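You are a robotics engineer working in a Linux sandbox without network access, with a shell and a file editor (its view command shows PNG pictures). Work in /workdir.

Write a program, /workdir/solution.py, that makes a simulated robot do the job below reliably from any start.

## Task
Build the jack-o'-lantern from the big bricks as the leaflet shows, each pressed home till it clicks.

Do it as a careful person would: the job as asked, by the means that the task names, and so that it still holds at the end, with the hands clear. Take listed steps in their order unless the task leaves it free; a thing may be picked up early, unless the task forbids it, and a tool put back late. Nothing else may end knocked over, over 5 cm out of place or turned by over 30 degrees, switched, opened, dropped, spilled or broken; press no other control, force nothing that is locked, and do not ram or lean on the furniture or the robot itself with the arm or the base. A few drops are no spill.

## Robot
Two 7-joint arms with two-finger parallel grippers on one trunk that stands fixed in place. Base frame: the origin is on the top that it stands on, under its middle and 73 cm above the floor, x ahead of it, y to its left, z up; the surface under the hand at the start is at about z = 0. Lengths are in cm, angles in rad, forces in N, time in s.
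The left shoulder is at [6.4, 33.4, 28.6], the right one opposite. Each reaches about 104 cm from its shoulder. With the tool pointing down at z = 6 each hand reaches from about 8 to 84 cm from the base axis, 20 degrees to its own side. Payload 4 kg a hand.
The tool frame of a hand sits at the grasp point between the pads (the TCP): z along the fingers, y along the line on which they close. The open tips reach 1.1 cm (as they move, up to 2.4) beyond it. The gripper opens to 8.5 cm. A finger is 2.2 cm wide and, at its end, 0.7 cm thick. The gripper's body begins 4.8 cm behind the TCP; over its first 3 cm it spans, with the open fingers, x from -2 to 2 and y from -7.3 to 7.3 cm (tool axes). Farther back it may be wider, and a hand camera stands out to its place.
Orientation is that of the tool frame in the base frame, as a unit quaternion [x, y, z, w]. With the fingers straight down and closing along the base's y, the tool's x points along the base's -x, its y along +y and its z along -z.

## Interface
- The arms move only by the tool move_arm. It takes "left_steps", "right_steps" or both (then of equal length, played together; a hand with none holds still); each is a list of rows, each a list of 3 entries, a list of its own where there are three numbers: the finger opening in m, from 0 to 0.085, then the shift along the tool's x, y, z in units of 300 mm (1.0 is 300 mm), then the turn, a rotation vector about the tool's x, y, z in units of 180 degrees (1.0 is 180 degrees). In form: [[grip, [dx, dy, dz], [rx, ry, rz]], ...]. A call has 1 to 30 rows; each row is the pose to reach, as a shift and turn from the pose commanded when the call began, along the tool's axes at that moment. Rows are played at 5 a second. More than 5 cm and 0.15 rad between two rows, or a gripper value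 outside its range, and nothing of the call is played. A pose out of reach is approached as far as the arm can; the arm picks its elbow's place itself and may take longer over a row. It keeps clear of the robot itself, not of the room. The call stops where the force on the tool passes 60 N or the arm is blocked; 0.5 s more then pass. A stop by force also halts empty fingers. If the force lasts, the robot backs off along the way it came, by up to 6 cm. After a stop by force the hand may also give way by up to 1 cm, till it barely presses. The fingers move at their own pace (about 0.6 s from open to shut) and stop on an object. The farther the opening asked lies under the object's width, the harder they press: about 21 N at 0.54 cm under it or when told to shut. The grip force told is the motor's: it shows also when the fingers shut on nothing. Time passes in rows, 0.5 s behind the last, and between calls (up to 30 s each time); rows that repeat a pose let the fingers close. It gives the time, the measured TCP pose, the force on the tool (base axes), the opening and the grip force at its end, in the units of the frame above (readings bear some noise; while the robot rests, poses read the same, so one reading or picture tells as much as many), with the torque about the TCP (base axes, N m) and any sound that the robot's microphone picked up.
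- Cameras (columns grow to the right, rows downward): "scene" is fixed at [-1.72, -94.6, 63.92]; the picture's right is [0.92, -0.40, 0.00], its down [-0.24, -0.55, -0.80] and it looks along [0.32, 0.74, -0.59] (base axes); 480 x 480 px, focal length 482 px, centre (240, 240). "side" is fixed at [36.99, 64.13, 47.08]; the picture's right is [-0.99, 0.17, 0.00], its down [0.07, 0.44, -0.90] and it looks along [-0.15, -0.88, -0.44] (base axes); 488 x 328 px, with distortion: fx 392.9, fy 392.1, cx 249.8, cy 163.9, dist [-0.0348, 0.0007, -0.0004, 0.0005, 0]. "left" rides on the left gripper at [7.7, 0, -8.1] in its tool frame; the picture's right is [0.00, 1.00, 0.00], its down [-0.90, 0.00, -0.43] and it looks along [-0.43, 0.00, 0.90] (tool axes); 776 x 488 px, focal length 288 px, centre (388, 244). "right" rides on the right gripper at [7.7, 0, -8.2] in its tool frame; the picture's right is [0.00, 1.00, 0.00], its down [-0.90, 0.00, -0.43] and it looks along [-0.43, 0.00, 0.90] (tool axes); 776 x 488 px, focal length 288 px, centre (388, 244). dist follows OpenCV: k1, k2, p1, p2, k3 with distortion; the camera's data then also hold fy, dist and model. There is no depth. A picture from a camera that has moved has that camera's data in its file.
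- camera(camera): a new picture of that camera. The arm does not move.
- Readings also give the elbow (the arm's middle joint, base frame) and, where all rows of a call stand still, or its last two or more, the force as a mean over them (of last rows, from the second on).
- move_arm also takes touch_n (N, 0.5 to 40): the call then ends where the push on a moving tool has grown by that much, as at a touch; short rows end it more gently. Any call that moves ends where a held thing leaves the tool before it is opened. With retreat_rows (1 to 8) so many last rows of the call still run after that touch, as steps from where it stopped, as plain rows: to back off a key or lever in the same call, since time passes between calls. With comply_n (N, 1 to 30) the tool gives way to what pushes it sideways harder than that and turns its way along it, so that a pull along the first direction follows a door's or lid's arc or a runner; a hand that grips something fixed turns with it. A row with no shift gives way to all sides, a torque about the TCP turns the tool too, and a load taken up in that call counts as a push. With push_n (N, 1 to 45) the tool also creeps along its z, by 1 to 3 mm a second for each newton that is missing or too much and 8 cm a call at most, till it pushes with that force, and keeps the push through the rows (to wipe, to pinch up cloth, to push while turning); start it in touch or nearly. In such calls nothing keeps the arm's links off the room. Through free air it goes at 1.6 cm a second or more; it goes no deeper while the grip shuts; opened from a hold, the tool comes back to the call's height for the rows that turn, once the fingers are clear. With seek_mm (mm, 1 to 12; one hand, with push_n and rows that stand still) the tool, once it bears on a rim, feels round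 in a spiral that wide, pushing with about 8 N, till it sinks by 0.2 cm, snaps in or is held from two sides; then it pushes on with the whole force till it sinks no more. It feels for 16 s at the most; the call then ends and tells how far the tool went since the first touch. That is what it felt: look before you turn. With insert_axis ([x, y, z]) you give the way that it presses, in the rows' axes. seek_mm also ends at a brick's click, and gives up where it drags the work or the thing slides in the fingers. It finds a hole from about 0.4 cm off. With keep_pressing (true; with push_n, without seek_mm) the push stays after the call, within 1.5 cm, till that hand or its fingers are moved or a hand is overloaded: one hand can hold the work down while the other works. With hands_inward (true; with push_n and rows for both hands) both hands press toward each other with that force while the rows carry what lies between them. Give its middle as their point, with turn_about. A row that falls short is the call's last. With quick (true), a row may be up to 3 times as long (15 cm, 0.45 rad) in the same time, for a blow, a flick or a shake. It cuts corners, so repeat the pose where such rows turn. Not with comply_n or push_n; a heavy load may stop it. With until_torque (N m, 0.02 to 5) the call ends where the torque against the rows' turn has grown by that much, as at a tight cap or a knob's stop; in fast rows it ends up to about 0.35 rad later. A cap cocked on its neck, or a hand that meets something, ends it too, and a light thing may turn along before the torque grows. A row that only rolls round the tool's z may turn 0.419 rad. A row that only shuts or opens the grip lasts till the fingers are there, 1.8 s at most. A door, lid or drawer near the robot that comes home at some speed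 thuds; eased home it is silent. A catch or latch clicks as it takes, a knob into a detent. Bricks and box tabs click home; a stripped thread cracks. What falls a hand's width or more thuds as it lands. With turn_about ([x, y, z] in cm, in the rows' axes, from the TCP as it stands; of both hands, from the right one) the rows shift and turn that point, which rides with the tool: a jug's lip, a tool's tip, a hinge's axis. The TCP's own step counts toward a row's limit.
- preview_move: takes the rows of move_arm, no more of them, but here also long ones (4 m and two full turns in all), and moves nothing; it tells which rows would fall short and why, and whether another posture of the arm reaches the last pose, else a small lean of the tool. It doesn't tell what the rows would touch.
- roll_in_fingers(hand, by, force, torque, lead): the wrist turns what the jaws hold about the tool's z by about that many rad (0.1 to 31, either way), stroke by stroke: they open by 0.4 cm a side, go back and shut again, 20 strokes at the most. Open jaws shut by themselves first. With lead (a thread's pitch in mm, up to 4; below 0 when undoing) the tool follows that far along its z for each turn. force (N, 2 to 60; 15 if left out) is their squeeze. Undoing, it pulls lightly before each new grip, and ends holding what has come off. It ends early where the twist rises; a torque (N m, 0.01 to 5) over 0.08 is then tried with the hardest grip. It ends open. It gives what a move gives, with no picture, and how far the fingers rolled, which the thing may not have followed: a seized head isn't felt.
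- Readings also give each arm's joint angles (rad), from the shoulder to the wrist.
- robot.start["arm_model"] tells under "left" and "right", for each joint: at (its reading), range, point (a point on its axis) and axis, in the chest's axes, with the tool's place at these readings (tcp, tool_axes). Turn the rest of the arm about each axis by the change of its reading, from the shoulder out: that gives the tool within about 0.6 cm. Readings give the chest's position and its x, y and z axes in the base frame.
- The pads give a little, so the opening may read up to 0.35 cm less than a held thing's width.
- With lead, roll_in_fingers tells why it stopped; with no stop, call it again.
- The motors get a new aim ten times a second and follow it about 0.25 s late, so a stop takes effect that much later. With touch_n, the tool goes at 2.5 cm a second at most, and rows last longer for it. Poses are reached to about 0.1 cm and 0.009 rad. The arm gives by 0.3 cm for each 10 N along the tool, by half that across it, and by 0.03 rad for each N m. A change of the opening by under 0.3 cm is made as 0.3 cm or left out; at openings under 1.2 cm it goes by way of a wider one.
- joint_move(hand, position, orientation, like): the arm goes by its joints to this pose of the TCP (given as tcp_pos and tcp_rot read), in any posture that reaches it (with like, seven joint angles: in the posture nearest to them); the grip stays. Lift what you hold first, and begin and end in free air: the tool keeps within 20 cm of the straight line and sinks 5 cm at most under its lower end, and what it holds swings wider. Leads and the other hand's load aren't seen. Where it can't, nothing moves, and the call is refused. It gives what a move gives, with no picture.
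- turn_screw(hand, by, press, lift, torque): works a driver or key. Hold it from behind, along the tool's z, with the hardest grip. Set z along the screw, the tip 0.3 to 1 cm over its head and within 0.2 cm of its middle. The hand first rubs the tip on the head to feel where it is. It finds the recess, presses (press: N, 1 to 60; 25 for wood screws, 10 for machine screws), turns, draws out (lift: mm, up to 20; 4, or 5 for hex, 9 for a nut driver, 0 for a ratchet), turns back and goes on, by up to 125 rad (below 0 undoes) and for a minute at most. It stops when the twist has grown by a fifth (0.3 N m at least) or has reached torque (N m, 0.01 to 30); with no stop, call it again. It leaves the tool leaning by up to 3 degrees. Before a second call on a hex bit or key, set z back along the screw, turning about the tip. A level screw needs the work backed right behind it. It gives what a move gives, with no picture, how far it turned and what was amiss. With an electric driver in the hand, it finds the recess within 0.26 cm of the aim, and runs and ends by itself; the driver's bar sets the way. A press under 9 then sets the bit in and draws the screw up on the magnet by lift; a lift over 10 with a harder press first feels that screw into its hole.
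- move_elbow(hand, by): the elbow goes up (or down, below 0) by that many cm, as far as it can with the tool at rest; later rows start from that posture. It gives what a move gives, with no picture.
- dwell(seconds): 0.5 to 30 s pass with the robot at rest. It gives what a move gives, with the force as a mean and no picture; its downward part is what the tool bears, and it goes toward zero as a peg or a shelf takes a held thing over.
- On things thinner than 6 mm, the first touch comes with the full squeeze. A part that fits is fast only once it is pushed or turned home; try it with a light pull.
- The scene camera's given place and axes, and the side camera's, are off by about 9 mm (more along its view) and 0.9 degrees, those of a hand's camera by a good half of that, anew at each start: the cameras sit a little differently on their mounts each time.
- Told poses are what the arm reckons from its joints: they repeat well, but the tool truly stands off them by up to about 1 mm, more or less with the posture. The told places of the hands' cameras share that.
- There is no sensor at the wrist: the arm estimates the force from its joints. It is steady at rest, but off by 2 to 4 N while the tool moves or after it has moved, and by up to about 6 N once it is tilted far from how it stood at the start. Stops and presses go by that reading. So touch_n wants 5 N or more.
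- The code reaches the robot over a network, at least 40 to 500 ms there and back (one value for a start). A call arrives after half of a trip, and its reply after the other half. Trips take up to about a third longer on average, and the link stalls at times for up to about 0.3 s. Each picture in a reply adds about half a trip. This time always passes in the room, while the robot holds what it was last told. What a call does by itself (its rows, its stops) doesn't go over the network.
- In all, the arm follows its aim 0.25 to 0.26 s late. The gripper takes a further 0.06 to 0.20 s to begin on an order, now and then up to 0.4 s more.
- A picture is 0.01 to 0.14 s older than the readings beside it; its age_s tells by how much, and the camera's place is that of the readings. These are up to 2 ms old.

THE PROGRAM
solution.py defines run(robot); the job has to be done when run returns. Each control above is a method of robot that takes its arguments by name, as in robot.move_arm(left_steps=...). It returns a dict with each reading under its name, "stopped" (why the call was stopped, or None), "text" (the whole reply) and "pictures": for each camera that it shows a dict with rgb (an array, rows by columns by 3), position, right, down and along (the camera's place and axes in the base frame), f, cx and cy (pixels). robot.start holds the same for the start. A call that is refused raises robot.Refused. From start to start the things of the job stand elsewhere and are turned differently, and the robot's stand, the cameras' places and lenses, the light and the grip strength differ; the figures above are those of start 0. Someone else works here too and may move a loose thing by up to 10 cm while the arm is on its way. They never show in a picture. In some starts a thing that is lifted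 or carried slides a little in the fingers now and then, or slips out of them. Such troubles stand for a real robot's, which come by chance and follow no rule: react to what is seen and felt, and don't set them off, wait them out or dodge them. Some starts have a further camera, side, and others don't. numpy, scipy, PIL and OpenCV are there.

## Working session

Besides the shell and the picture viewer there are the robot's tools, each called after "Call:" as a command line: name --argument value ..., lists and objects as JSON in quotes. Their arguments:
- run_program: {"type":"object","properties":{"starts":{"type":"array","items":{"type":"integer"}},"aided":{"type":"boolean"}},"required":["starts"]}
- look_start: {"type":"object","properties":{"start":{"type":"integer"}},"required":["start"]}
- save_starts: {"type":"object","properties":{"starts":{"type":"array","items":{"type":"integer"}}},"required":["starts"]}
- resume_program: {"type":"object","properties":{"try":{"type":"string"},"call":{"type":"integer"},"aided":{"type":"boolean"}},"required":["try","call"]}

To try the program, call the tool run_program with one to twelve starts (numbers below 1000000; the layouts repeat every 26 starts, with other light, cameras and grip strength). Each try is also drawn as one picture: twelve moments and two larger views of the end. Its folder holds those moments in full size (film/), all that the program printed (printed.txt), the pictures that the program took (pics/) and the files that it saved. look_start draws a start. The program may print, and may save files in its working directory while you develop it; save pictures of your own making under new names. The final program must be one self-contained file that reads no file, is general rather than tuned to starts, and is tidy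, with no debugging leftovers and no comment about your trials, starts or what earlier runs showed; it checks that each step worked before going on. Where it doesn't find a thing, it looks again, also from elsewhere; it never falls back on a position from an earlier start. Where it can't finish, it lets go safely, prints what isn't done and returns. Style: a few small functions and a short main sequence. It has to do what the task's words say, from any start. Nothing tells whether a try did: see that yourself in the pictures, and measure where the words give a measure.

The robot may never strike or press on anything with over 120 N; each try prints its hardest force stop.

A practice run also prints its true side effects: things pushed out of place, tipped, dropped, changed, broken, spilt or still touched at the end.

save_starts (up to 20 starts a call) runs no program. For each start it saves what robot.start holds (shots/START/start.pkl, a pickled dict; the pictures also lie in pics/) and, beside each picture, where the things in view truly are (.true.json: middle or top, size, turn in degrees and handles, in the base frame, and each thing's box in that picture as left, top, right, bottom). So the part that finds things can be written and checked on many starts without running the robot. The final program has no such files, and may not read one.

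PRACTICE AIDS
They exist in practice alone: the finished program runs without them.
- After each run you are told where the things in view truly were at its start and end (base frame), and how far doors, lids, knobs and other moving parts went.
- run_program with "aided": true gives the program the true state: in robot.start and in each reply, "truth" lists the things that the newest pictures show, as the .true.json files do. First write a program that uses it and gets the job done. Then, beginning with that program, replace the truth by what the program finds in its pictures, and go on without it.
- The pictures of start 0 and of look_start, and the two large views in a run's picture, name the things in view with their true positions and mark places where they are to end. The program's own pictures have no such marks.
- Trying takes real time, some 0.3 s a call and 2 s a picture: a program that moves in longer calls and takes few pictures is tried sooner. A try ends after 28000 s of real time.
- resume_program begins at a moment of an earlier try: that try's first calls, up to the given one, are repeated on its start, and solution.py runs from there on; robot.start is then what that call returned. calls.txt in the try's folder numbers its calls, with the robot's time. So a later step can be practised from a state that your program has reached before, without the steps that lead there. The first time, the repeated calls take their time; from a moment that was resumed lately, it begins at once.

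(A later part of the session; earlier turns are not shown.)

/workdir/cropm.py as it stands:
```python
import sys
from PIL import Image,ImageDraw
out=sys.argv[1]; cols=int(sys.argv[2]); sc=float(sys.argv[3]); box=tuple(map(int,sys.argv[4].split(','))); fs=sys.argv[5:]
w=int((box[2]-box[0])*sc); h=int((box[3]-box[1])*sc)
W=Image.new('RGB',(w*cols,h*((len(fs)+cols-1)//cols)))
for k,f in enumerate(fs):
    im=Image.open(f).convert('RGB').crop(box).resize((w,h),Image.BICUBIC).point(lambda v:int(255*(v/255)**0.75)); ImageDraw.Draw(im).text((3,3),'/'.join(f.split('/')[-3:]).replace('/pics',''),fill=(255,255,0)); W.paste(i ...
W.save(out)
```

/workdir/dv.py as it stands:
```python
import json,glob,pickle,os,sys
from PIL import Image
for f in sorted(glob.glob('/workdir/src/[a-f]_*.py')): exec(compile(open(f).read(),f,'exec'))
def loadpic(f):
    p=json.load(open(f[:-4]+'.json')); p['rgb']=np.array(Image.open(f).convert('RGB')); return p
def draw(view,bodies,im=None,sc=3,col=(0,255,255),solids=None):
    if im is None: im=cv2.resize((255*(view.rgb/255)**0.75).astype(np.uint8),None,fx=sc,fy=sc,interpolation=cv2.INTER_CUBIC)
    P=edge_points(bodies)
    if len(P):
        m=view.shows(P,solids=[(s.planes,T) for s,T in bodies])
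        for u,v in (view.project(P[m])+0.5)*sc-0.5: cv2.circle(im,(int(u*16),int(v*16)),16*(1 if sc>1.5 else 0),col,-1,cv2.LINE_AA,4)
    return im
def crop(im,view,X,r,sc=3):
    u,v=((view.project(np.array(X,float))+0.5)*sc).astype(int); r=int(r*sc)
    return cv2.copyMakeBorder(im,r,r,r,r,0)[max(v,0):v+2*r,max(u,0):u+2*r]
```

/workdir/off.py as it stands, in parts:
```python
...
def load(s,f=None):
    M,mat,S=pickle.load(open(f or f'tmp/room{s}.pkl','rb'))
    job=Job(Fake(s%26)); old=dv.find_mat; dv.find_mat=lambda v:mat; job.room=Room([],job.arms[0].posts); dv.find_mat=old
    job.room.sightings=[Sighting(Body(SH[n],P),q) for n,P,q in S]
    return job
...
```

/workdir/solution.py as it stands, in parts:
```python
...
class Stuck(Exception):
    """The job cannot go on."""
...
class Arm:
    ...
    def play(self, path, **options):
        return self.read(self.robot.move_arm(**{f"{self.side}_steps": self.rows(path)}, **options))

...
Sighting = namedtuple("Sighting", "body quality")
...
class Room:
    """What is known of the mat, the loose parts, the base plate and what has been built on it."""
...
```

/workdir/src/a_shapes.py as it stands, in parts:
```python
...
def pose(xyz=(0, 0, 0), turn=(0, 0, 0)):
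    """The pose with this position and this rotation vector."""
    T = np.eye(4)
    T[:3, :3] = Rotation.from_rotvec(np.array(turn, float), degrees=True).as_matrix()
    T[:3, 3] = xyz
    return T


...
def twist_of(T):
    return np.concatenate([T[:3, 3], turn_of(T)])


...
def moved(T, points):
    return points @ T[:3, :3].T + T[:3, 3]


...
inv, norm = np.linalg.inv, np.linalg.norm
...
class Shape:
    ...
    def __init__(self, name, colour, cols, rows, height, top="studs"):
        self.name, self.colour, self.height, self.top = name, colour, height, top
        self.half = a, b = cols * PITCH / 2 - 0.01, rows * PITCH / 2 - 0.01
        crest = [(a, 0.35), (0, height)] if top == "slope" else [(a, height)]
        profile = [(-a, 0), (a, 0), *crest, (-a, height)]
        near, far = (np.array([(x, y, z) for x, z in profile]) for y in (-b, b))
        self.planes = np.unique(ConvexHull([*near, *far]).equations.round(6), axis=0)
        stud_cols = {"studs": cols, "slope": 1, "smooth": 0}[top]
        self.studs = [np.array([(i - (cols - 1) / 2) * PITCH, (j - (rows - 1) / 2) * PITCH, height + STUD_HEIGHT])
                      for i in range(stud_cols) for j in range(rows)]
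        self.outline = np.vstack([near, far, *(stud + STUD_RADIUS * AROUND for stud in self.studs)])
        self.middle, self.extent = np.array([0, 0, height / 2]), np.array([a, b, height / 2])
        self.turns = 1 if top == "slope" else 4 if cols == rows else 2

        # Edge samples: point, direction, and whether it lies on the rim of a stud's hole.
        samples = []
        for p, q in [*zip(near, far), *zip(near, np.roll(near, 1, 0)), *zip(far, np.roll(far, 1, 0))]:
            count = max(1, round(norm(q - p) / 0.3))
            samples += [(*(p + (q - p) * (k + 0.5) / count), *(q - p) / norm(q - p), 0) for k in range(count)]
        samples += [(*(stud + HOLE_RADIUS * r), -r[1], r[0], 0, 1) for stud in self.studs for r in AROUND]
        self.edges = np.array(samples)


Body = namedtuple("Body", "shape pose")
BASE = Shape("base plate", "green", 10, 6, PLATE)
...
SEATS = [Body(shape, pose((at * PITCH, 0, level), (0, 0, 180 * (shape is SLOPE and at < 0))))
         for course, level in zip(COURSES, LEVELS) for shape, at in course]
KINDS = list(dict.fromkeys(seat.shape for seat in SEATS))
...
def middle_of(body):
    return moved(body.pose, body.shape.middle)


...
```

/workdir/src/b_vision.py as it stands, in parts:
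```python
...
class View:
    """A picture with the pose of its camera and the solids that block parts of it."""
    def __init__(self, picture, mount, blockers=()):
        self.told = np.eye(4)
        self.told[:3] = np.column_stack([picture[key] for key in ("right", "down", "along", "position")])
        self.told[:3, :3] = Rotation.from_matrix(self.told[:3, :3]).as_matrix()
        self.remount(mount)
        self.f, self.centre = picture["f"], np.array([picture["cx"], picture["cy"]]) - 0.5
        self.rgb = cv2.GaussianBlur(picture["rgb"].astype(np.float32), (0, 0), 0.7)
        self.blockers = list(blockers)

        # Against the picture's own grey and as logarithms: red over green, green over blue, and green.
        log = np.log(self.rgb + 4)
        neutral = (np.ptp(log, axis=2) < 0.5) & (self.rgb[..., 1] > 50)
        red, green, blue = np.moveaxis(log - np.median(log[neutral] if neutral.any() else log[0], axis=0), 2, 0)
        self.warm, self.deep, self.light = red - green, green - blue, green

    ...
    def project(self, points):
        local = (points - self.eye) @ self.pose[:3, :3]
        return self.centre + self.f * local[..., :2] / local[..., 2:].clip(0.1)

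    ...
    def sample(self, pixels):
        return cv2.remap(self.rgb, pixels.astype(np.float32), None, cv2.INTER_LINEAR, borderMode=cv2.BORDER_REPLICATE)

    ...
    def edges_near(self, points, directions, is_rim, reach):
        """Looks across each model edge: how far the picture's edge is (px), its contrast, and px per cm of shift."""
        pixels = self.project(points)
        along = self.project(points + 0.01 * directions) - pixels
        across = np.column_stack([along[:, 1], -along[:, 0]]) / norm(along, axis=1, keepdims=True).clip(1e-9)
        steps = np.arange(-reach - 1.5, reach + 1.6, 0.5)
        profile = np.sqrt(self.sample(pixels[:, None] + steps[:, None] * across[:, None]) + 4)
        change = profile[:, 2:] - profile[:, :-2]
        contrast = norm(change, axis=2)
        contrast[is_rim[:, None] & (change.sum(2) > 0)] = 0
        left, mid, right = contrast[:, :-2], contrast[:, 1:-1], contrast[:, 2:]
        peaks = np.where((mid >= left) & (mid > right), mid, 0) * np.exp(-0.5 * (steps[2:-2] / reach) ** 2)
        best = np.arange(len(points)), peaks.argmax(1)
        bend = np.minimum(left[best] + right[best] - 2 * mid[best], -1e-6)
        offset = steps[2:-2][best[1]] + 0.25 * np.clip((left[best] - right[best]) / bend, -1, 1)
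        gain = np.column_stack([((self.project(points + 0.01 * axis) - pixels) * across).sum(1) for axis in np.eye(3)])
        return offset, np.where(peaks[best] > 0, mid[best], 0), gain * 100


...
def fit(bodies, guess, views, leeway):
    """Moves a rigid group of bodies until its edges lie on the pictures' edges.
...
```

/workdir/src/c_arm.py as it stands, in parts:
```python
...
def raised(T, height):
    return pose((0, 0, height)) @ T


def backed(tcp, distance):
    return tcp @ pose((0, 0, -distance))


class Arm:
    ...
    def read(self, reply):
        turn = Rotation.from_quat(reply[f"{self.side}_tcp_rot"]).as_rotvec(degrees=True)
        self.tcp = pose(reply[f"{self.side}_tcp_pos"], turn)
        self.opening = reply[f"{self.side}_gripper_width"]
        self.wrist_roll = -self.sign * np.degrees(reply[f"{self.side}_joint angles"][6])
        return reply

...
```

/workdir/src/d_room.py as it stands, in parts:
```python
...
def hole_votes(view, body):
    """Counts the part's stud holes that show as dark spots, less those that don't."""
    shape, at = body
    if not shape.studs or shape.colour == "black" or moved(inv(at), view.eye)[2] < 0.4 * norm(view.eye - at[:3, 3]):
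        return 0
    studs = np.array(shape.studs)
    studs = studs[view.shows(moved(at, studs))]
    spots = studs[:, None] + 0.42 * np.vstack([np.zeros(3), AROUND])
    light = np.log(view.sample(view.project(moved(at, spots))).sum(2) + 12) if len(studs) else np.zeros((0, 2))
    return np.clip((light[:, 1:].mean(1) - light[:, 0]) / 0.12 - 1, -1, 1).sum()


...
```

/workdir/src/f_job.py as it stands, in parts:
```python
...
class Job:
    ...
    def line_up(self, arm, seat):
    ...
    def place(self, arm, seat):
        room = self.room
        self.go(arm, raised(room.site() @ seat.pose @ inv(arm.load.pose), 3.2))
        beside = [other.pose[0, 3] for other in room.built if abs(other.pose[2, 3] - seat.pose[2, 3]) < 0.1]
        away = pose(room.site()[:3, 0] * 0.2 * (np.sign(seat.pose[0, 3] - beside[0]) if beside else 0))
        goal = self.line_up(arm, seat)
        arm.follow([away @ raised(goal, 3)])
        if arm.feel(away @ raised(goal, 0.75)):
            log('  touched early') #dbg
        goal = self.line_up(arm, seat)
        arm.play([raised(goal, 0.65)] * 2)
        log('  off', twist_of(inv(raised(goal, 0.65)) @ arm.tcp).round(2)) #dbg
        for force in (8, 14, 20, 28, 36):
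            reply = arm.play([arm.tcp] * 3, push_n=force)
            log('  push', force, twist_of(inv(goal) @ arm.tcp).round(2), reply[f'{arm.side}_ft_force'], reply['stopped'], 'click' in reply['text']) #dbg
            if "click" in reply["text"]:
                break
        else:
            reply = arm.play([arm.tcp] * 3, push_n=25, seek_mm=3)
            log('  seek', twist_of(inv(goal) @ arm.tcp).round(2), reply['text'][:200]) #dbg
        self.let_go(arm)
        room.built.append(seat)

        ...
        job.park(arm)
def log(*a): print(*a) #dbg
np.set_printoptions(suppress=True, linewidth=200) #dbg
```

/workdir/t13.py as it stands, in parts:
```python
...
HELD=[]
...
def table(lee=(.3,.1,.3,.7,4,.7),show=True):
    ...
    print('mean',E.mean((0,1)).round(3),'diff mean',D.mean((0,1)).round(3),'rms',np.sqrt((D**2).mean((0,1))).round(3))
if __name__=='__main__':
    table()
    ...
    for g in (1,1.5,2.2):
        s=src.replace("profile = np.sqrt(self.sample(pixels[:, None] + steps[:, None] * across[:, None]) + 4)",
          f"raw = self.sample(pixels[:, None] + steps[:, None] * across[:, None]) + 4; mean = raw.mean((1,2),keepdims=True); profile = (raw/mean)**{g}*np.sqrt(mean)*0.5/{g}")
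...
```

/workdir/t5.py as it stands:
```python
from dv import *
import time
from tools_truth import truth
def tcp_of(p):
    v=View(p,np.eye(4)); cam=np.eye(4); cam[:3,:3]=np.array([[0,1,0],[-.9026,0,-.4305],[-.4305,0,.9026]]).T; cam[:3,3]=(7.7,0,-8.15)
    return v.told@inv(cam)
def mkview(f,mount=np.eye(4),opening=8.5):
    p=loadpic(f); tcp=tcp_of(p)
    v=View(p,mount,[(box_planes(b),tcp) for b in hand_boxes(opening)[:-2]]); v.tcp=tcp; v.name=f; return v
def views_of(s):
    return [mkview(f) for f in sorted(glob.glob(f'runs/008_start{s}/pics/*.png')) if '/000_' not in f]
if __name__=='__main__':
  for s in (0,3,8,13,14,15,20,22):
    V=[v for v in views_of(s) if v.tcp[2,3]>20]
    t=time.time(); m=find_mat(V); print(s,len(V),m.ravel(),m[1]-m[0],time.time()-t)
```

```bash
cd /workdir && cp src/b_vision.py tmp/b_old.py && cat > t14.py <<'EOF'
import dv
from t13 import *
HELD.pop(16)
def lin(v,s=0.7):
    if not hasattr(v,'lin'): v.lin=cv2.GaussianBlur((loadpic(v.name)['rgb'].astype(np.float32)/255+0.04)**2.3,(0,0),s)
    return v.lin
def make(mode):
  def edges_near(self, points, directions, is_rim, reach):
        pixels = self.project(points)
        along = self.project(points + 0.01 * directions) - pixels
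        across = np.column_stack([along[:, 1], -along[:, 0]]) / norm(along, axis=1, keepdims=True).clip(1e-9)
        steps = np.arange(-reach - 1.5, reach + 1.6, 0.5)
        L=cv2.remap(lin(self),(pixels[:, None] + steps[:, None] * across[:, None]).astype(np.float32),None,cv2.INTER_LINEAR,borderMode=cv2.BORDER_REPLICATE)
        change = L[:, 2:] - L[:, :-2]
        k=np.sqrt(255)*0.5/2.3
        if mode=='A':
            m=L.mean((1,2),keepdims=True); rel=change/m**(1-0.5/2.3)*k; sharp=norm(rel,axis=2); contrast=sharp.copy()
        if mode=='A2':
            m=L.mean(1,keepdims=True); rel=change/m**(1-0.5/2.3)*k; sharp=norm(rel,axis=2); contrast=sharp.copy()
        if mode=='B':
            sharp=norm(change,axis=2); contrast=None
        if mode=='Y':
            sharp=abs(change@(.3,.59,.11))+0.3*norm(change,axis=2); contrast=None
        if contrast is None: contrast=norm(change/L[:,1:-1]**(1-0.5/2.3)*k,axis=2)
        contrast[is_rim[:, None] & (change.sum(2) > 0)] = 0
        left, mid, right = sharp[:, :-2], sharp[:, 1:-1], sharp[:, 2:]
        c=contrast[:,1:-1]
        peaks = np.where((mid >= left) & (mid > right), c, 0) * np.exp(-0.5 * (steps[2:-2] / reach) ** 2)
        best = np.arange(len(points)), peaks.argmax(1)
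        bend = np.minimum(left[best] + right[best] - 2 * mid[best], -1e-9)
        offset = steps[2:-2][best[1]] + 0.25 * np.clip((left[best] - right[best]) / bend, -1, 1)
        gain = np.column_stack([((self.project(points + 0.01 * axis) - pixels) * across).sum(1) for axis in np.eye(3)])
        return offset, np.where(peaks[best] > 0, c[best], 0), gain * 100
  return edges_near
if __name__=='__main__':
  for mode in ('A','A2','B','Y'):
    View.edges_near=make(mode); print(mode); table(show=mode=='B')
EOF
python t14.py
```

```text
A
mean [-0.067 -0.025 -0.001 -0.006] diff mean [ 0.016  0.001 -0.002  0.355] rms [0.039 0.006 0.046 1.   ]
A2
mean [-0.067 -0.025 -0.029 -0.373] diff mean [0.01  0.    0.002 0.419] rms [0.024 0.006 0.054 1.176]
B
orange 2x3       [-0.1  -0.04 -0.01 -0.89] 0.89 [-0.09 -0.03 -0.02 -0.79] 0.89 [-0.09 -0.03 -0.02 -0.98] 0.87
orange 2x3       [-0.08 -0.02 -0.04 -0.42] 0.95 [-0.09 -0.02 -0.03 -0.22] 0.89 [-0.09 -0.02 -0.04 -0.18] 0.86
black 2x4        [-0.   -0.04 -0.08 -0.38] 0.78 [-0.01 -0.03 -0.06 -0.15] 0.67 [-0.   -0.02 -0.08 -0.32] 0.62
orange 2x2       [-0.1  -0.02  0.05 -0.47] 0.93 [-0.09 -0.01  0.03 -0.61] 0.93 [-0.08 -0.02  0.02 -0.61] 0.90
orange 2x2       [-0.06 -0.01 -0.01 -0.67] 0.95 [-0.06 -0.01 -0.01 -0.54] 0.90 [-0.06 -0.01 -0.03 -0.45] 0.87
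yellow 2x2       [-0.06 -0.01 -0.    0.3 ] 0.87 [-0.06 -0.02 -0.01  0.13] 0.88 [-0.06 -0.02 -0.01  0.13] 0.86
orange 2x3       [-0.07 -0.02  0.02 -0.74] 0.89 [-0.07 -0.02  0.02 -0.49] 0.90 [-0.05 -0.02 -0.   -0.52] 0.74
orange 2x3       [-0.09 -0.02  0.01 -0.77] 0.92 [-0.09 -0.02  0.   -0.47] 0.87 [-0.09 -0.01  0.   -0.45] 0.88
orange 2x2       [-0.08 -0.02  0.11 -0.07] 0.91 [-0.07 -0.02  0.1  -0.03] 0.89 [-0.06 -0.02  0.09 -0.01] 0.88
black 2x2        [-0.02 -0.02  0.05 -0.07] 0.82 [-0.   -0.02  0.03  0.05] 0.65 [ 0.03 -0.04 -0.    0.24] 0.53
black 2x2        [-0.01 -0.03 -0.03  0.03] 0.73 [ 0.   -0.03 -0.06  0.46] 0.68 [ 0.   -0.03 -0.06  0.49] 0.70
orange 2x1       [-0.16 -0.03  0.01 -0.14] 0.87 [-0.17 -0.04  0.03 -0.17] 0.92 [-0.16 -0.04  0.01 -0.06] 0.68
orange 2x1       [-0.17 -0.04 -0.03  0.41] 0.94 [-0.16 -0.05 -0.06  0.29] 0.89 [-0.14 -0.04 -0.07  0.4 ] 0.89
orange 2x4       [-0.01 -0.03 -0.11 -0.62] 0.91 [-0.03 -0.03 -0.1  -0.78] 0.93 [-0.03 -0.03 -0.09 -0.85] 0.94
orange slope     [-0.11 -0.04  0.1   1.22] 0.76 [-0.09 -0.03  0.11  1.8 ] 0.81 [ 0.02 -0.03  0.    1.56] 0.62
orange slope     [-0.08 -0.01  0.16  2.75] 0.62 [-0.06 -0.01  0.19  3.46] 0.67 [ 0.05 -0.02  0.09  4.21] 0.69
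brown 2x2        [-0.07 -0.02  0.02 -0.03] 0.82 [-0.04 -0.01 -0.02  0.58] 0.73 [-0.04 -0.01 -0.02  0.38] 0.77
brown tile       [-0.06 -0.02 -0.02 -0.31] 0.87 [-0.07 -0.03 -0.01 -0.4 ] 0.94 [-0.06 -0.02 -0.02 -0.38] 0.90
mean [-0.065 -0.024  0.003  0.071] diff mean [ 0.014  0.002 -0.013  0.179] rms [0.035 0.006 0.029 0.368]
Y
mean [-0.063 -0.025  0.001  0.102] diff mean [ 0.022  0.001 -0.02   0.236] rms [0.038 0.007 0.035 0.411]
```

```bash
cd /workdir && python - <<'EOF'
p='src/b_vision.py'; s=open(p).read()
s=s.replace('''        self.rgb = cv2.GaussianBlur(picture["rgb"].astype(np.float32), (0, 0), 0.7)
''','''        self.rgb = cv2.GaussianBlur(picture["rgb"].astype(np.float32), (0, 0), 0.7)
        self.linear = cv2.GaussianBlur((picture["rgb"].astype(np.float32) / 255 + 0.04) ** 2.3, (0, 0), 0.7)
''')
s=s.replace('''        return cv2.remap(self.rgb, pixels.astype(np.float32), None, cv2.INTER_LINEAR, borderMode=cv2.BORDER_REPLICATE)''',
'''        return cv2.remap(self.linear, pixels.astype(np.float32), None, cv2.INTER_LINEAR, borderMode=cv2.BORDER_REPLICATE)''')
old=s[s.index("        profile = np.sqrt("):s.index("        gain = np.column_stack([((self.project")]
new='''        profile = self.sample(pixels[:, None] + steps[:, None] * across[:, None])
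        change = profile[:, 2:] - profile[:, :-2]
        contrast = 3.5 * norm(change / profile[:, 1:-1] ** 0.78, axis=2)[:, 1:-1]
        contrast[is_rim[:, None] & (change.sum(2)[:, 1:-1] > 0)] = 0

        # An edge is located in linear light, where blur does not shift it toward its dark side.
        slope = norm(change, axis=2)
        left, mid, right = slope[:, :-2], slope[:, 1:-1], slope[:, 2:]
        contrast[(mid < left) | (mid <= right)] = 0
        best = np.arange(len(points)), (contrast * np.exp(-0.5 * (steps[2:-2] / reach) ** 2)).argmax(1)
        bend = np.minimum(left[best] + right[best] - 2 * mid[best], -1e-9)
        offset = steps[2:-2][best[1]] + 0.25 * np.clip((left[best] - right[best]) / bend, -1, 1)
'''
s=s.replace(old,new).replace("return offset, np.where(peaks[best] > 0, mid[best], 0), gain * 100","return offset, contrast[best], gain * 100")
open(p,'w').write(s)
p='src/d_room.py'; s=open(p).read()
s=s.replace("light = np.log(view.sample(view.project(moved(at, spots))).sum(2) + 12) if len(studs) else np.zeros((0, 2))","light = np.log(view.sample(view.project(moved(at, spots))).sum(2)) if len(studs) else np.zeros((0, 2))")
s=s.replace("light[:, 0]) / 0.12 - 1","light[:, 0]) / 0.25 - 1")
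open(p,'w').write(s)
EOF
cat > t15.py <<'EOF'
from t13 import *
ims=[]
for k in (14,15,9,17):
    seat,V,h=HELD[k]
    for v in V[:2]:
        r=fit([Body(seat.shape,np.eye(4))],v.tcp@h,[v],(.3,.1,.3,.7,4,.7))
        v.rgb=loadpic(v.name)['rgb'].astype(np.float32)
        im=draw(v,[Body(seat.shape,r.pose)],sc=4); ims.append(crop(im,v,middle_of(Body(seat.shape,r.pose)),52,4))
cv2.imwrite('tmp/a.png',np.vstack([np.hstack(ims[:3]),np.hstack(ims[3:6])])[...,::-1])
EOF
python t15.py
```

```text
(no output)
```

View /workdir/tmp/a.png

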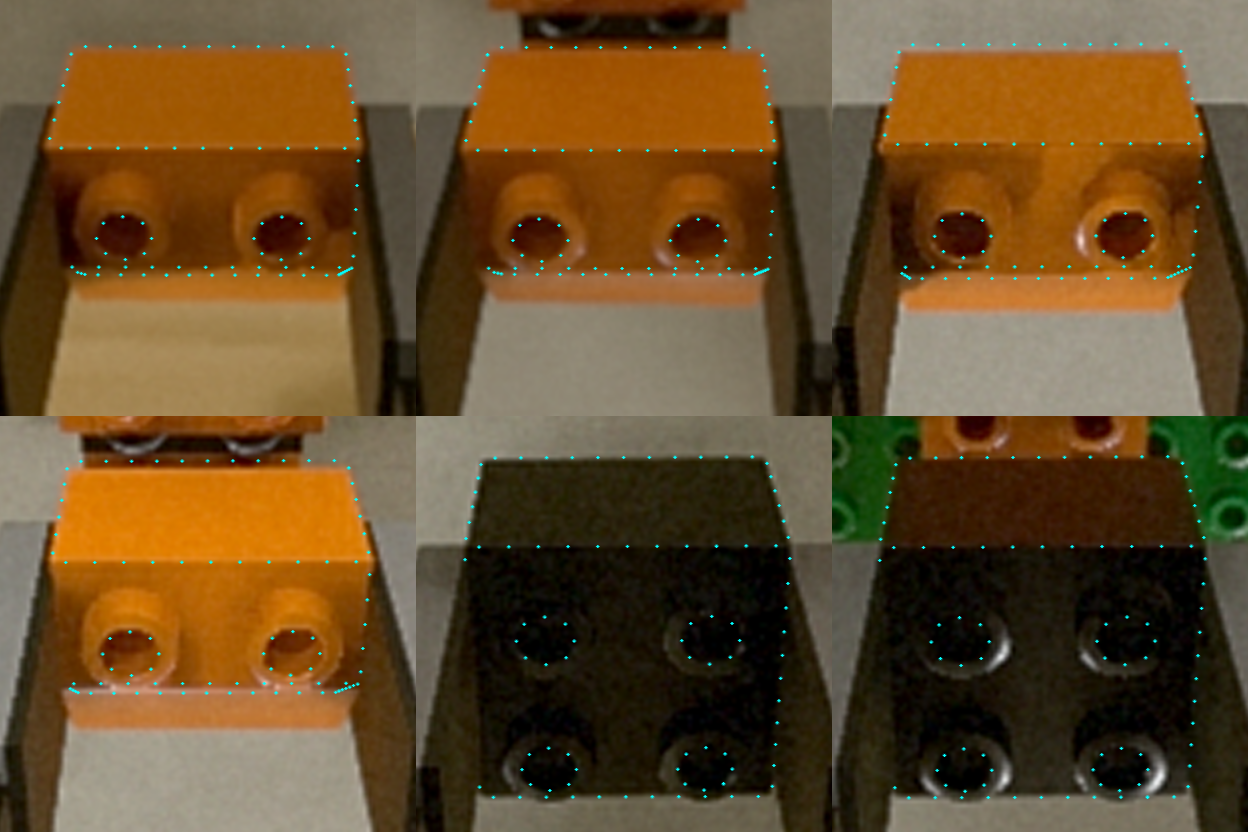

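```bash
cd /workdir && cat > t15.py <<'EOF'
from t13 import *
src=open('src/a_shapes.py').read()
for lip in (0.35,0.6,0.8,0.9,0.96,1.0,1.1,1.2):
    ns={}; exec(src.replace('(a, 0.35)',f'(a, {lip})'),ns); S=ns['SLOPE']
    out=[]
    for k in (14,15):
        seat,V,h=HELD[k]
        for v in V[:2]:
            r=fit([Body(S,np.eye(4))],v.tcp@h,[v],(.3,.1,.3,.7,4,.7))
            out.append(f'{r.share:.2f} {twist_of(inv(v.tcp@h)@r.pose)[[0,2,4]].round(2)}')
    print(lip,*out)
EOF
python t15.py; d=runs/013_start0/pics; python cropm.py tmp/a.png 2 3 288,150,488,350 $d/409_left.png $d/430_right.png $d/473_right.png $d/450_right.png
```

```text
0.35 0.76 [ 0.11 -0.1   1.24] 0.81 [ 0.09 -0.11  1.81] 0.62 [ 0.08 -0.16  2.75] 0.67 [ 0.07 -0.2   3.45]
0.6 0.88 [ 0.08  0.08 -1.28] 0.95 [ 0.08  0.09 -1.25] 0.91 [ 0.11  0.08 -1.28] 0.89 [ 0.13  0.03 -1.31]
0.8 0.83 [ 0.11 -0.07  0.84] 0.91 [ 0.08 -0.03  0.81] 0.87 [ 0.13 -0.08  0.63] 0.93 [ 0.14 -0.11  0.78]
0.9 0.80 [ 0.11 -0.15  1.91] 0.77 [ 0.1  -0.12  1.73] 0.71 [ 0.12 -0.11  1.17] 0.92 [ 0.12 -0.15  1.74]
0.96 0.66 [ 0.11 -0.14  1.79] 0.64 [ 0.1  -0.11  1.63] 0.76 [ 0.12  0.   -0.5 ] 0.79 [ 0.12 -0.15  1.66]
1.0 0.71 [ 0.09  0.   -0.09] 0.77 [ 0.08  0.02 -0.01] 0.76 [ 0.11  0.02 -0.56] 0.80 [ 0.15 -0.07 -0.14]
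1.1 0.70 [ 0.09  0.03 -0.26] 0.74 [ 0.07  0.05 -0.29] 0.74 [ 0.11  0.02 -0.59] 0.77 [ 0.14 -0.05 -0.21]
1.2 0.70 [ 0.09  0.03 -0.34] 0.72 [ 0.07  0.05 -0.24] 0.75 [ 0.11  0.03 -0.6 ] 0.78 [ 0.14 -0.06 -0.13]
```

View /workdir/tmp/a.png

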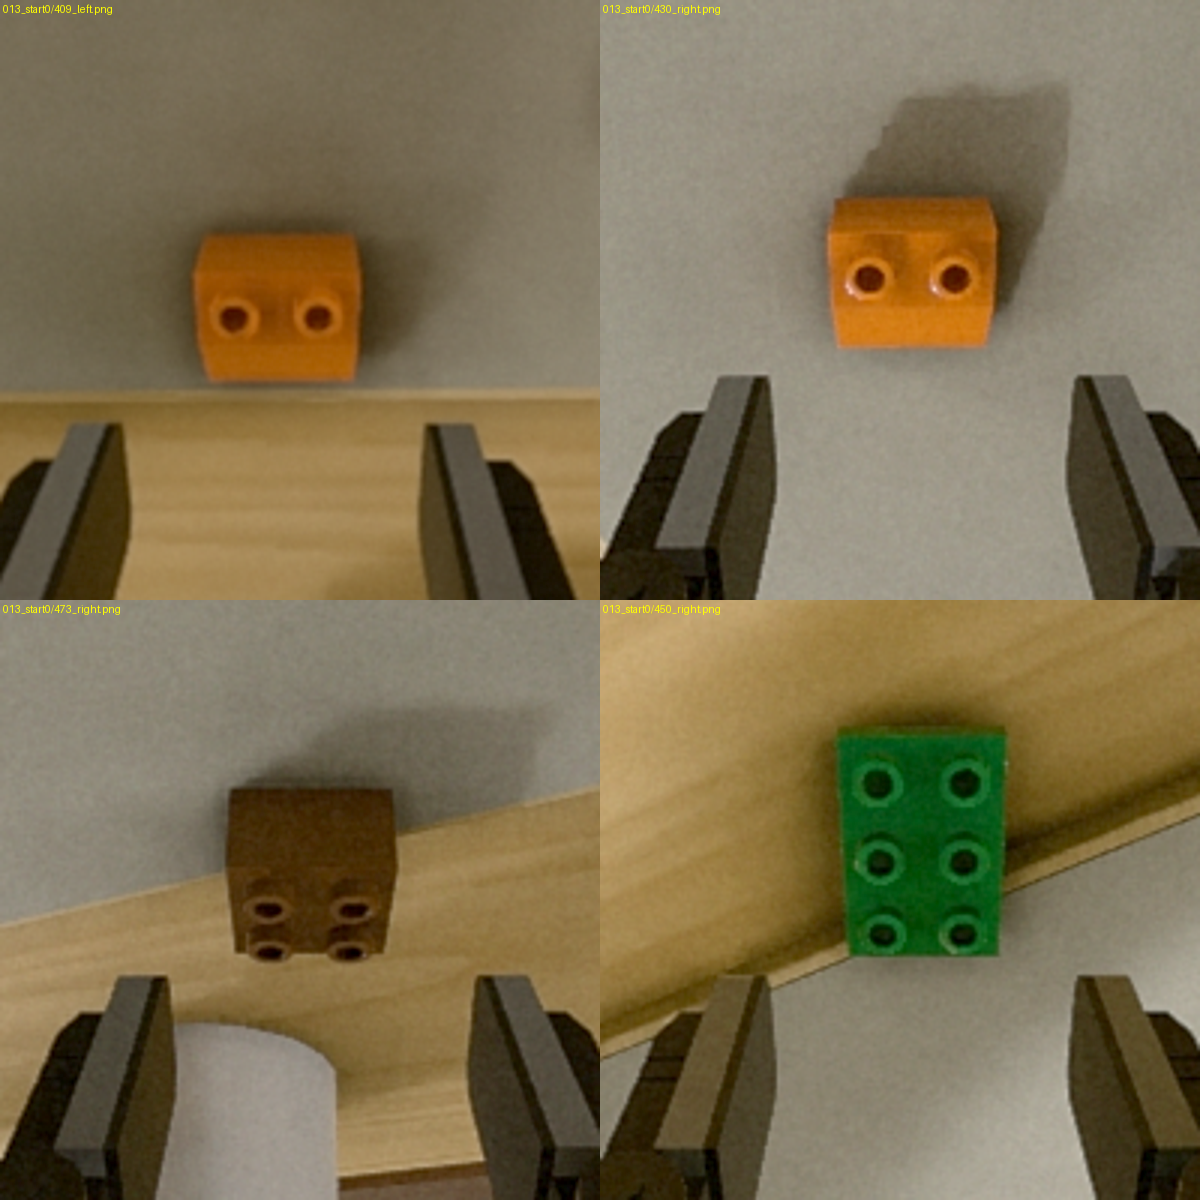

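```bash
cd /workdir && sed -i 's/crest = \[(a, 0.35), (0, height)\]/crest = [(a, 0.7), (0, height)]/' src/a_shapes.py && python - <<'EOF'
p='src/f_job.py'; s=open(p).read()
s=s.replace('''def log(*a): print(*a) #dbg
np.set_printoptions(suppress=True, linewidth=200) #dbg
''','')
s=s.replace("for force in (8, 14, 20, 28, 36):","for force in (6, 10, 14, 17, 20):")
s=s.replace('''        else:
            reply = arm.play([arm.tcp] * 3, push_n=25, seek_mm=3)
            log('  seek', twist_of(inv(goal) @ arm.tcp).round(2), reply['text'][:200]) #dbg
''','''        else:
            raise Stuck("no click")
''')
open(p,'w').write(s)
EOF
cat > dbg.py <<'EOF'

# ---- dev only
import pickle, os, glob
np.set_printoptions(suppress=True, linewidth=200)
SH = {s.name: s for s in [BASE, *KINDS]}
CALLS = [0]; JOB = []; STATES = {}; CLOCK = [0]
LOG = open('log.txt', 'w', buffering=1)
def log(*a): print(f'[{CALLS[0]}]', *a, file=LOG)
def state(job):
    r = job.room
    return dict(arms=[(a.mount, a.grip, a.load and (a.load.shape.name, a.load.pose), a.tcp, a.opening) for a in job.arms],
                room=r and (r.mat, [(b.shape.name, b.pose, q) for b, q in r.sightings], len(r.built), r.bearing))
def restore(job, st):
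    global find_mat
    for a, (m, g, l, tcp, op) in zip(job.arms, st['arms']):
        a.mount, a.grip, a.load, a.tcp, a.opening = m, g, l and Body(SH[l[0]], l[1]), tcp, op
    if st['room']:
        mat, S, n, bearing = st['room']
        old = find_mat; find_mat = lambda v: mat; job.room = Room([], job.arms[0].posts); find_mat = old
        job.room.sightings = [Sighting(Body(SH[k], P), q) for k, P, q in S]; job.room.built = SEATS[:n]; job.room.bearing = bearing
class Spy:
    def __init__(s, robot): s.r = robot; s.start = robot.start; s.Refused = robot.Refused
    def __getattr__(s, name):
        def call(**k):
            if JOB:
                with open('states.pkl', 'ab') as f: pickle.dump((CALLS[0], name, state(JOB[-1])), f)
            CALLS[0] += 1
            r = getattr(s.r, name)(**k)
            if r.get('stopped') and not k.get('touch_n'): log('STOPPED', r['stopped'])
            for l in r['text'].split('\n'):
                if l.startswith('heard') and l != 'heard: click': log('HEARD', l)
            return r
        return call
def states(run):
    out = {}
    with open(f'/workdir/runs/{run}/states.pkl', 'rb') as f:
        try:
            while True:
                n, name, st = pickle.load(f); st['next'] = name; out[n] = st
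        except EOFError: return out
_init = Job.__init__
def init(self, robot):
    _init(self, robot); JOB.append(self)
Job.__init__ = init
_run = run
def run(robot): _run(Spy(robot))
EOF
cat > mk.sh <<'EOF'
#!/bin/bash
cd /workdir && cat src/[a-f]_*.py dbg.py $1 > solution.py && python -c "import ast;ast.parse(open('solution.py').read())" && wc -l solution.py
EOF
./mk.sh
```

```text
1118 solution.py
```

Call:
run_program --starts '[0]'

```text
start 0: the program crashed; ended at 170 s after 75 calls; force stops 0; side effects: wj pumpkin is still touched; picture: runs/014_start0/film.png
truly, at the start (base frame, cm): green base plate middle [31.0, -23.6, 1.4], turned -89.0 degrees; orange two-by-three brick middle [41.5, -49.2, 2.1], turned -165.0 degrees; orange two-by-three brick middle [20.0, -48.6, 2.1], turned 137.0 degrees; orange two-by-two brick middle [19.7, -54.7, 2.1], turned 11.0 degrees; black two-by-four brick middle [45.1, -3.3, 2.1], turned -41.0 degrees; orange two-by-two brick middle [44.9, -37.0, 2.1], turned -45.0 degrees; orange two-by-three brick middle [21.1, -16.5, 2.1], turned 133.0 degrees; yellow two-by-two brick middle [46.7, -30.7, 2.1], turned -16.0 degrees; orange two-by-three brick middle [27.0, -50.7, 2.1], turned 167.0 degrees; orange one-by-two brick middle [30.3, 5.8, 2.1], turned 6.0 degrees; black two-by-two brick middle [32.9, -6.4, 2.1], turned 58.0 degrees; orange two-by-two brick middle [47.6, -51.3, 2.1], turned 120.0 degrees; black two-by-two brick middle [23.6, -1.3, 2.1], turned 69.0 degrees; orange one-by-two brick middle [18.2, -1.6, 2.1], turned 46.0 degrees; orange two-by-two sloped brick middle [20.7, -8.8, 2.1], turned 180.0 degrees; orange two-by-four brick middle [46.3, 13.2, 2.1], turned 81.0 degrees
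truly, at the end (base frame, cm): green base plate middle [31.0, -23.7, 1.4], turned -89.0 degrees; orange two-by-three brick middle [41.5, -49.2, 2.1], turned -165.0 degrees; orange two-by-three brick middle [20.0, -48.6, 2.1], turned 137.0 degrees; orange two-by-two brick middle [19.7, -54.7, 2.1], turned 11.0 degrees; black two-by-four brick middle [45.1, -3.3, 2.1], turned -41.0 degrees; orange two-by-two brick middle [44.9, -37.0, 2.1], turned -45.0 degrees; orange two-by-three brick middle [30.9, -21.5, 3.1], turned 92.0 degrees; yellow two-by-two brick middle [46.7, -30.7, 2.1], turned -16.0 degrees; orange two-by-three brick middle [27.0, -50.7, 2.1], turned 167.0 degrees; orange one-by-two brick middle [30.3, 5.8, 2.1], turned 6.0 degrees; black two-by-two brick middle [32.9, -6.4, 2.1], turned 58.0 degrees; orange two-by-two brick middle [47.6, -51.3, 2.1], turned 120.0 degrees; black two-by-two brick middle [23.6, -1.3, 2.1], turned 69.0 degrees; orange one-by-two brick middle [18.2, -1.6, 2.1], turned 46.0 degrees; orange two-by-two sloped brick middle [20.7, -8.8, 2.1], turned 180.0 degrees; orange two-by-four brick middle [46.3, 13.2, 2.1], turned 81.0 degrees
mount [-0.31  0.35 -0.16  0.05 -0.13 -0.04] 6 rms 0.25 level 0.5
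mount [-0.31  0.35 -0.16  0.05 -0.13 -0.04] 6 rms 0.25 level 0.5
mount [ 0.51 -0.27 -0.39  0.53 -0.51 -0.04] 6 rms 0.2 level -0.8
mount [ 0.51 -0.26 -0.39  0.53 -0.51 -0.05] 6 rms 0.2 level -0.9
Traceback (most recent call last):
  File "solution.py", line 1118, in run
    def run(robot): _run(Spy(robot))
                    ~~~~^^^^^^^^^^^^
  File "solution.py", line 1070, in run
    job.place(plan.arm, seat)
    ~~~~~~~~~^^^^^^^^^^^^^^^^
  File "solution.py", line 1042, in place
    raise Stuck("no click")
<run_path>.Stuck: no click
```

```bash
cd /workdir && cat runs/014_start0/log.txt; tail -14 runs/014_start0/calls.txt; ls runs/014_start0/pics/*.png | tail -3
```

```text
[59] take orange 2x3 [ 21.1 -16.6   1.8] left  tilt 0
[64]   hold [-0.07  0.01 -0.09  0.02  0.58 -0.29] 0.87 103 3.15
[66]   hold [-0.06  0.03  0.05  0.05 -0.12  0.18] 0.89 105 3.15
[66]   site [ 0.03 -0.01 -0.   -0.09  0.08 -0.28] 0.97 438
[69]   hold [ 0.01 -0.01 -0.    0.07  0.21  0.14] 0.84 99 3.15
[69]   site [ 0.02 -0.03  0.   -0.05  0.13 -0.  ] 0.94 404
[70]   off [ 0.03  0.1   0.03  0.28 -0.14  0.16]
[71]   push 6 [ 0.12  0.04 -0.33  0.04 -0.38 -0.33] [1.3, 1.0, 4.7] None False
[72]   push 10 [ 0.15  0.02 -0.32  0.04 -0.38 -0.33] [1.5, 1.3, 10.9] None False
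[73]   push 14 [ 0.16  0.01 -0.32 -0.05 -0.14 -0.49] [0.9, 2.7, 14.1] None False
[74]   push 17 [ 0.2   0.01 -0.31  0.03 -0.06 -0.49] [0.5, 3.4, 16.2] None False
[75]   push 20 [ 0.25 -0.01 -0.32  0.03 -0.06 -0.49] [-0.1, 3.6, 19.4] None False
62 153.6 s move_arm
63 154.5 s move_arm
64 154.8 s camera
65 157.3 s move_arm
66 157.6 s camera
67 158.7 s move_arm
68 161.5 s move_arm
69 161.7 s camera
70 163.1 s move_arm
71 164.4 s move_arm
72 165.8 s move_arm
73 167.1 s move_arm
74 168.4 s move_arm
75 169.8 s move_arm
runs/014_start0/pics/083_left.png
runs/014_start0/pics/085_left.png
runs/014_start0/pics/088_left.png
```

```bash
cd /workdir && cat > exp2.py <<'EOF'
np.set_printoptions(suppress=True, linewidth=200)
def run(robot):
    arm = Arm(robot, 'left'); g = 0.02
    T0 = arm.tcp
    def go(tag, shifts, **k):
        r = arm.read(robot.move_arm(left_steps=[[g, list(np.array(s) / 30), [0, 0, 0]] for s in shifts], **k))
        print(tag, twist_of(inv(T0) @ arm.tcp).round(2), r['left_ft_force'], r['stopped'] or '')
    def line(dz, n, hold=0): return [(0, 0, dz * (k + 1) / n) for k in range(n)] + [(0, 0, dz)] * hold
    go('up', line(-3, 2))
    for _ in range(2): go('still', line(0, 2))
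    for _ in range(3):
        go('down fast', line(1, 1)); go('up', line(-1, 1))
    for _ in range(3):
        go('down slow', line(1, 8)); go('up', line(-1, 1))
    for _ in range(2):
        go('down feel', line(1, 4), touch_n=5); go('up', line(-1, 1))
    go('down slow', line(0.6, 4))
    for _ in range(4): go('down bit', line(0.15, 2))
    for d in (0.05, 0.05, 0.05, 0.05, -0.05, -0.05, -0.05, -0.05): go(f'x {d}', [(d, 0, 0)] * 2)
    for d in (0.05, 0.05, 0.05, 0.05, -0.05, -0.05, -0.05, -0.05): go(f'y {d}', [(0, d, 0)] * 2)
    for _ in range(2): go('push', line(0, 1), push_n=1)
EOF
cat src/[a-c]_*.py exp2.py > solution.py
```

```text
(no output)
```

Call:
resume_program --try "014_start0" --call 69

```text
start 0: the program ran to its end; ended at 213 s after 42 calls; force stops 0; side effects: wj pumpkin is still touched; picture: runs/015_start0/film.png
truly, at the start (base frame, cm): green base plate middle [31.0, -23.6, 1.4], turned -89.0 degrees; orange two-by-three brick middle [41.5, -49.2, 2.1], turned -165.0 degrees; orange two-by-three brick middle [20.0, -48.6, 2.1], turned 137.0 degrees; orange two-by-two brick middle [19.7, -54.7, 2.1], turned 11.0 degrees; black two-by-four brick middle [45.1, -3.3, 2.1], turned -41.0 degrees; orange two-by-two brick middle [44.9, -37.0, 2.1], turned -45.0 degrees; orange two-by-three brick middle [21.1, -16.5, 2.1], turned 133.0 degrees; yellow two-by-two brick middle [46.7, -30.7, 2.1], turned -16.0 degrees; orange two-by-three brick middle [27.0, -50.7, 2.1], turned 167.0 degrees; orange one-by-two brick middle [30.3, 5.8, 2.1], turned 6.0 degrees; black two-by-two brick middle [32.9, -6.4, 2.1], turned 58.0 degrees; orange two-by-two brick middle [47.6, -51.3, 2.1], turned 120.0 degrees; black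 two-by-two brick middle [23.6, -1.3, 2.1], turned 69.0 degrees; orange one-by-two brick middle [18.2, -1.6, 2.1], turned 46.0 degrees; orange two-by-two sloped brick middle [20.7, -8.8, 2.1], turned 180.0 degrees; orange two-by-four brick middle [46.3, 13.2, 2.1], turned 81.0 degrees
truly, at the end (base frame, cm): green base plate middle [31.0, -23.6, 1.4], turned -89.0 degrees; orange two-by-three brick middle [41.5, -49.2, 2.1], turned -165.0 degrees; orange two-by-three brick middle [20.0, -48.6, 2.1], turned 137.0 degrees; orange two-by-two brick middle [19.7, -54.7, 2.1], turned 11.0 degrees; black two-by-four brick middle [45.1, -3.3, 2.1], turned -41.0 degrees; orange two-by-two brick middle [44.9, -37.0, 2.1], turned -45.0 degrees; orange two-by-three brick middle [31.0, -21.2, 5.2], turned 91.0 degrees; yellow two-by-two brick middle [46.7, -30.7, 2.1], turned -16.0 degrees; orange two-by-three brick middle [27.0, -50.7, 2.1], turned 167.0 degrees; orange one-by-two brick middle [30.3, 5.8, 2.1], turned 6.0 degrees; black two-by-two brick middle [32.9, -6.4, 2.1], turned 58.0 degrees; orange two-by-two brick middle [47.6, -51.3, 2.1], turned 120.0 degrees; black two-by-two brick middle [23.6, -1.3, 2.1], turned 69.0 degrees; orange one-by-two brick middle [18.2, -1.6, 2.1], turned 46.0 degrees; orange two-by-two sloped brick middle [20.7, -8.8, 2.1], turned 180.0 degrees; orange two-by-four brick middle [46.3, 13.2, 2.1], turned 81.0 degrees
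   -0.  ] [2.0, 0.2, -0.1] 
down fast [-0.01  0.01 -2.07  0.    0.   -0.  ] [1.2, 0.3, 0.3] 
up [ 0.01 -0.03 -3.04  0.    0.   -0.  ] [1.4, -0.8, 0.3] 
down fast [ 0.01 -0.   -1.98  0.    0.   -0.  ] [0.9, -0.3, 1.1] 
up [ 0.01  0.01 -3.    0.    0.   -0.  ] [1.9, -3.3, -0.1] 
down fast [ 0.05 -0.02 -1.99  0.    0.   -0.  ] [1.2, -0.5, -0.3] 
up [-0.02  0.06 -2.97  0.    0.   -0.  ] [1.5, 1.1, 0.9] 
down slow [ 0.03  0.02 -2.03  0.    0.   -0.  ] [1.3, -0.4, 0.1] 
up [ 0.   -0.02 -3.01  0.    0.   -0.  ] [1.5, -0.9, 0.6] 
down slow [-0.01  0.05 -1.96  0.    0.   -0.  ] [-0.2, -1.5, -1.2] 
up [-0.02  0.03 -2.94  0.   -0.16  0.  ] [2.5, -0.4, 0.0] 
down slow [ 0.04 -0.   -2.    0.    0.   -0.  ] [2.4, -1.3, -0.1] 
up [-0.01  0.04 -2.95  0.    0.   -0.  ] [1.7, -1.1, 0.4] 
down feel [ 0.02 -0.01 -1.97  0.    0.   -0.  ] [0.2, -0.7, 0.0] 
up [ 0.   -0.   -2.98  0.    0.   -0.  ] [1.8, -1.1, -0.2] 
down feel [ 0.02  0.02 -1.96  0.    0.   -0.  ] [-0.3, 0.2, 0.0] 
up [ 0.01  0.01 -2.99  0.    0.   -0.  ] [1.8, -0.9, 0.8] 
down slow [-0.01 -0.01 -2.38  0.   -0.16  0.  ] [0.5, -1.8, 1.5] 
down bit [ 0.03  0.01 -2.21  0.   -0.   -0.08] [0.7, 0.1, -0.8] 
down bit [ 0.    0.01 -2.11  0.   -0.   -0.08] [1.8, -1.4, 0.4] 
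down bit [ 0.01  0.01 -1.9   0.   -0.   -0.08] [0.7, -0.9, -0.3] 
down bit [ 0.01 -0.02 -1.8   0.   -0.   -0.08] [2.5, -0.6, -1.6] 
x 0.05 [ 0.01 -0.02 -1.81  0.   -0.   -0.08] [2.4, -0.6, -1.6] 
x 0.05 [ 0.09  0.05 -1.79  0.   -0.   -0.08] [1.0, -0.8, -0.3] 
x 0.05 [ 0.09  0.04 -1.81  0.   -0.   -0.08] [1.0, -0.8, -0.2] 
x 0.05 [ 0.21 -0.01 -1.75  0.   -0.   -0.08] [1.3, -0.9, -0.5] 
x -0.05 [ 0.13 -0.07 -1.81  0.   -0.   -0.08] [1.9, -1.0, 0.2] 
x -0.05 [ 0.12  0.04 -1.81  0.   -0.   -0.08] [0.9, -0.4, 0.3] 
x -0.05 [ 0.11  0.04 -1.79  0.   -0.   -0.08] [0.9, -0.5, 0.3] 
x -0.05 [ 0.01 -0.02 -1.82  0.   -0.   -0.08] [0.6, 1.3, 0.1] 
y 0.05 [ 0.   -0.02 -1.81  0.   -0.   -0.08] [0.6, 1.3, 0.1] 
y 0.05 [-0.03  0.1  -1.82  0.   -0.   -0.08] [1.8, -0.9, 0.4] 
y 0.05 [-0.03  0.1  -1.8   0.   -0.   -0.08] [1.8, -0.9, 0.5] 
y 0.05 [ 0.03  0.21 -1.78  0.   -0.   -0.08] [1.0, -1.5, 0.2] 
y -0.05 [ 0.03  0.21 -1.78  0.   -0.   -0.08] [1.1, -1.6, 0.2] 
y -0.05 [-0.02  0.09 -1.76  0.   -0.   -0.08] [0.5, 0.4, 1.3] 
y -0.05 [-0.02  0.09 -1.77  0.   -0.   -0.08] [0.6, 0.4, 1.3] 
y -0.05 [ 0.   -0.01 -1.79  0.   -0.   -0.08] [2.8, -1.0, -0.6] 
push [ 0.01 -0.01 -1.8   0.   -0.   -0.08] [2.8, -1.0, -0.6] 
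push [ 0.02 -0.02 -1.66  0.   -0.   -0.08] [1.0, -1.5, 0.6]
```

```bash
cd /workdir && cat > exp2.py <<'EOF'
def resume(robot, name, call):
    robot = Spy(robot); start = robot.start
    robot.start = {**pickle.load(open('/workdir/shots/0/start.pkl', 'rb')), **start}
    job = Job(robot); restore(job, states(name)[call]); CALLS[0] = call
    for a in job.arms: a.read(start)
    return job
def run(robot):
    job = resume(robot, '014_start0', 69); arm = job.arms[0]; seat = SEATS[0]
    global log
    keep = log; log = lambda *a: None
    for d in [(0.2,0),(0.15,0),(0.1,0),(0.05,0),(0,0),(-0.05,0),(-0.1,0),(-0.15,0),(-0.2,0),(0,0.15),(0,0.1),(0,0.05),(0,-0.05),(0,-0.1),(0,-0.15)]:
        goal = job.line_up(arm, seat)
        arm.play([raised(goal @ pose((*d, 0)), 0.6)] * 2)
        a = twist_of(inv(goal) @ arm.tcp).round(2)
        r = arm.play([arm.tcp] * 3, push_n=5)
        print(d, a[:2], twist_of(inv(goal) @ arm.tcp).round(2), r['left_ft_force'], 'click' in r['text'])
        if 'click' in r['text']: break
        arm.play([backed(arm.tcp, 1.2)] * 2)
EOF
./mk.sh exp2.py
```

```text
1136 solution.py
```

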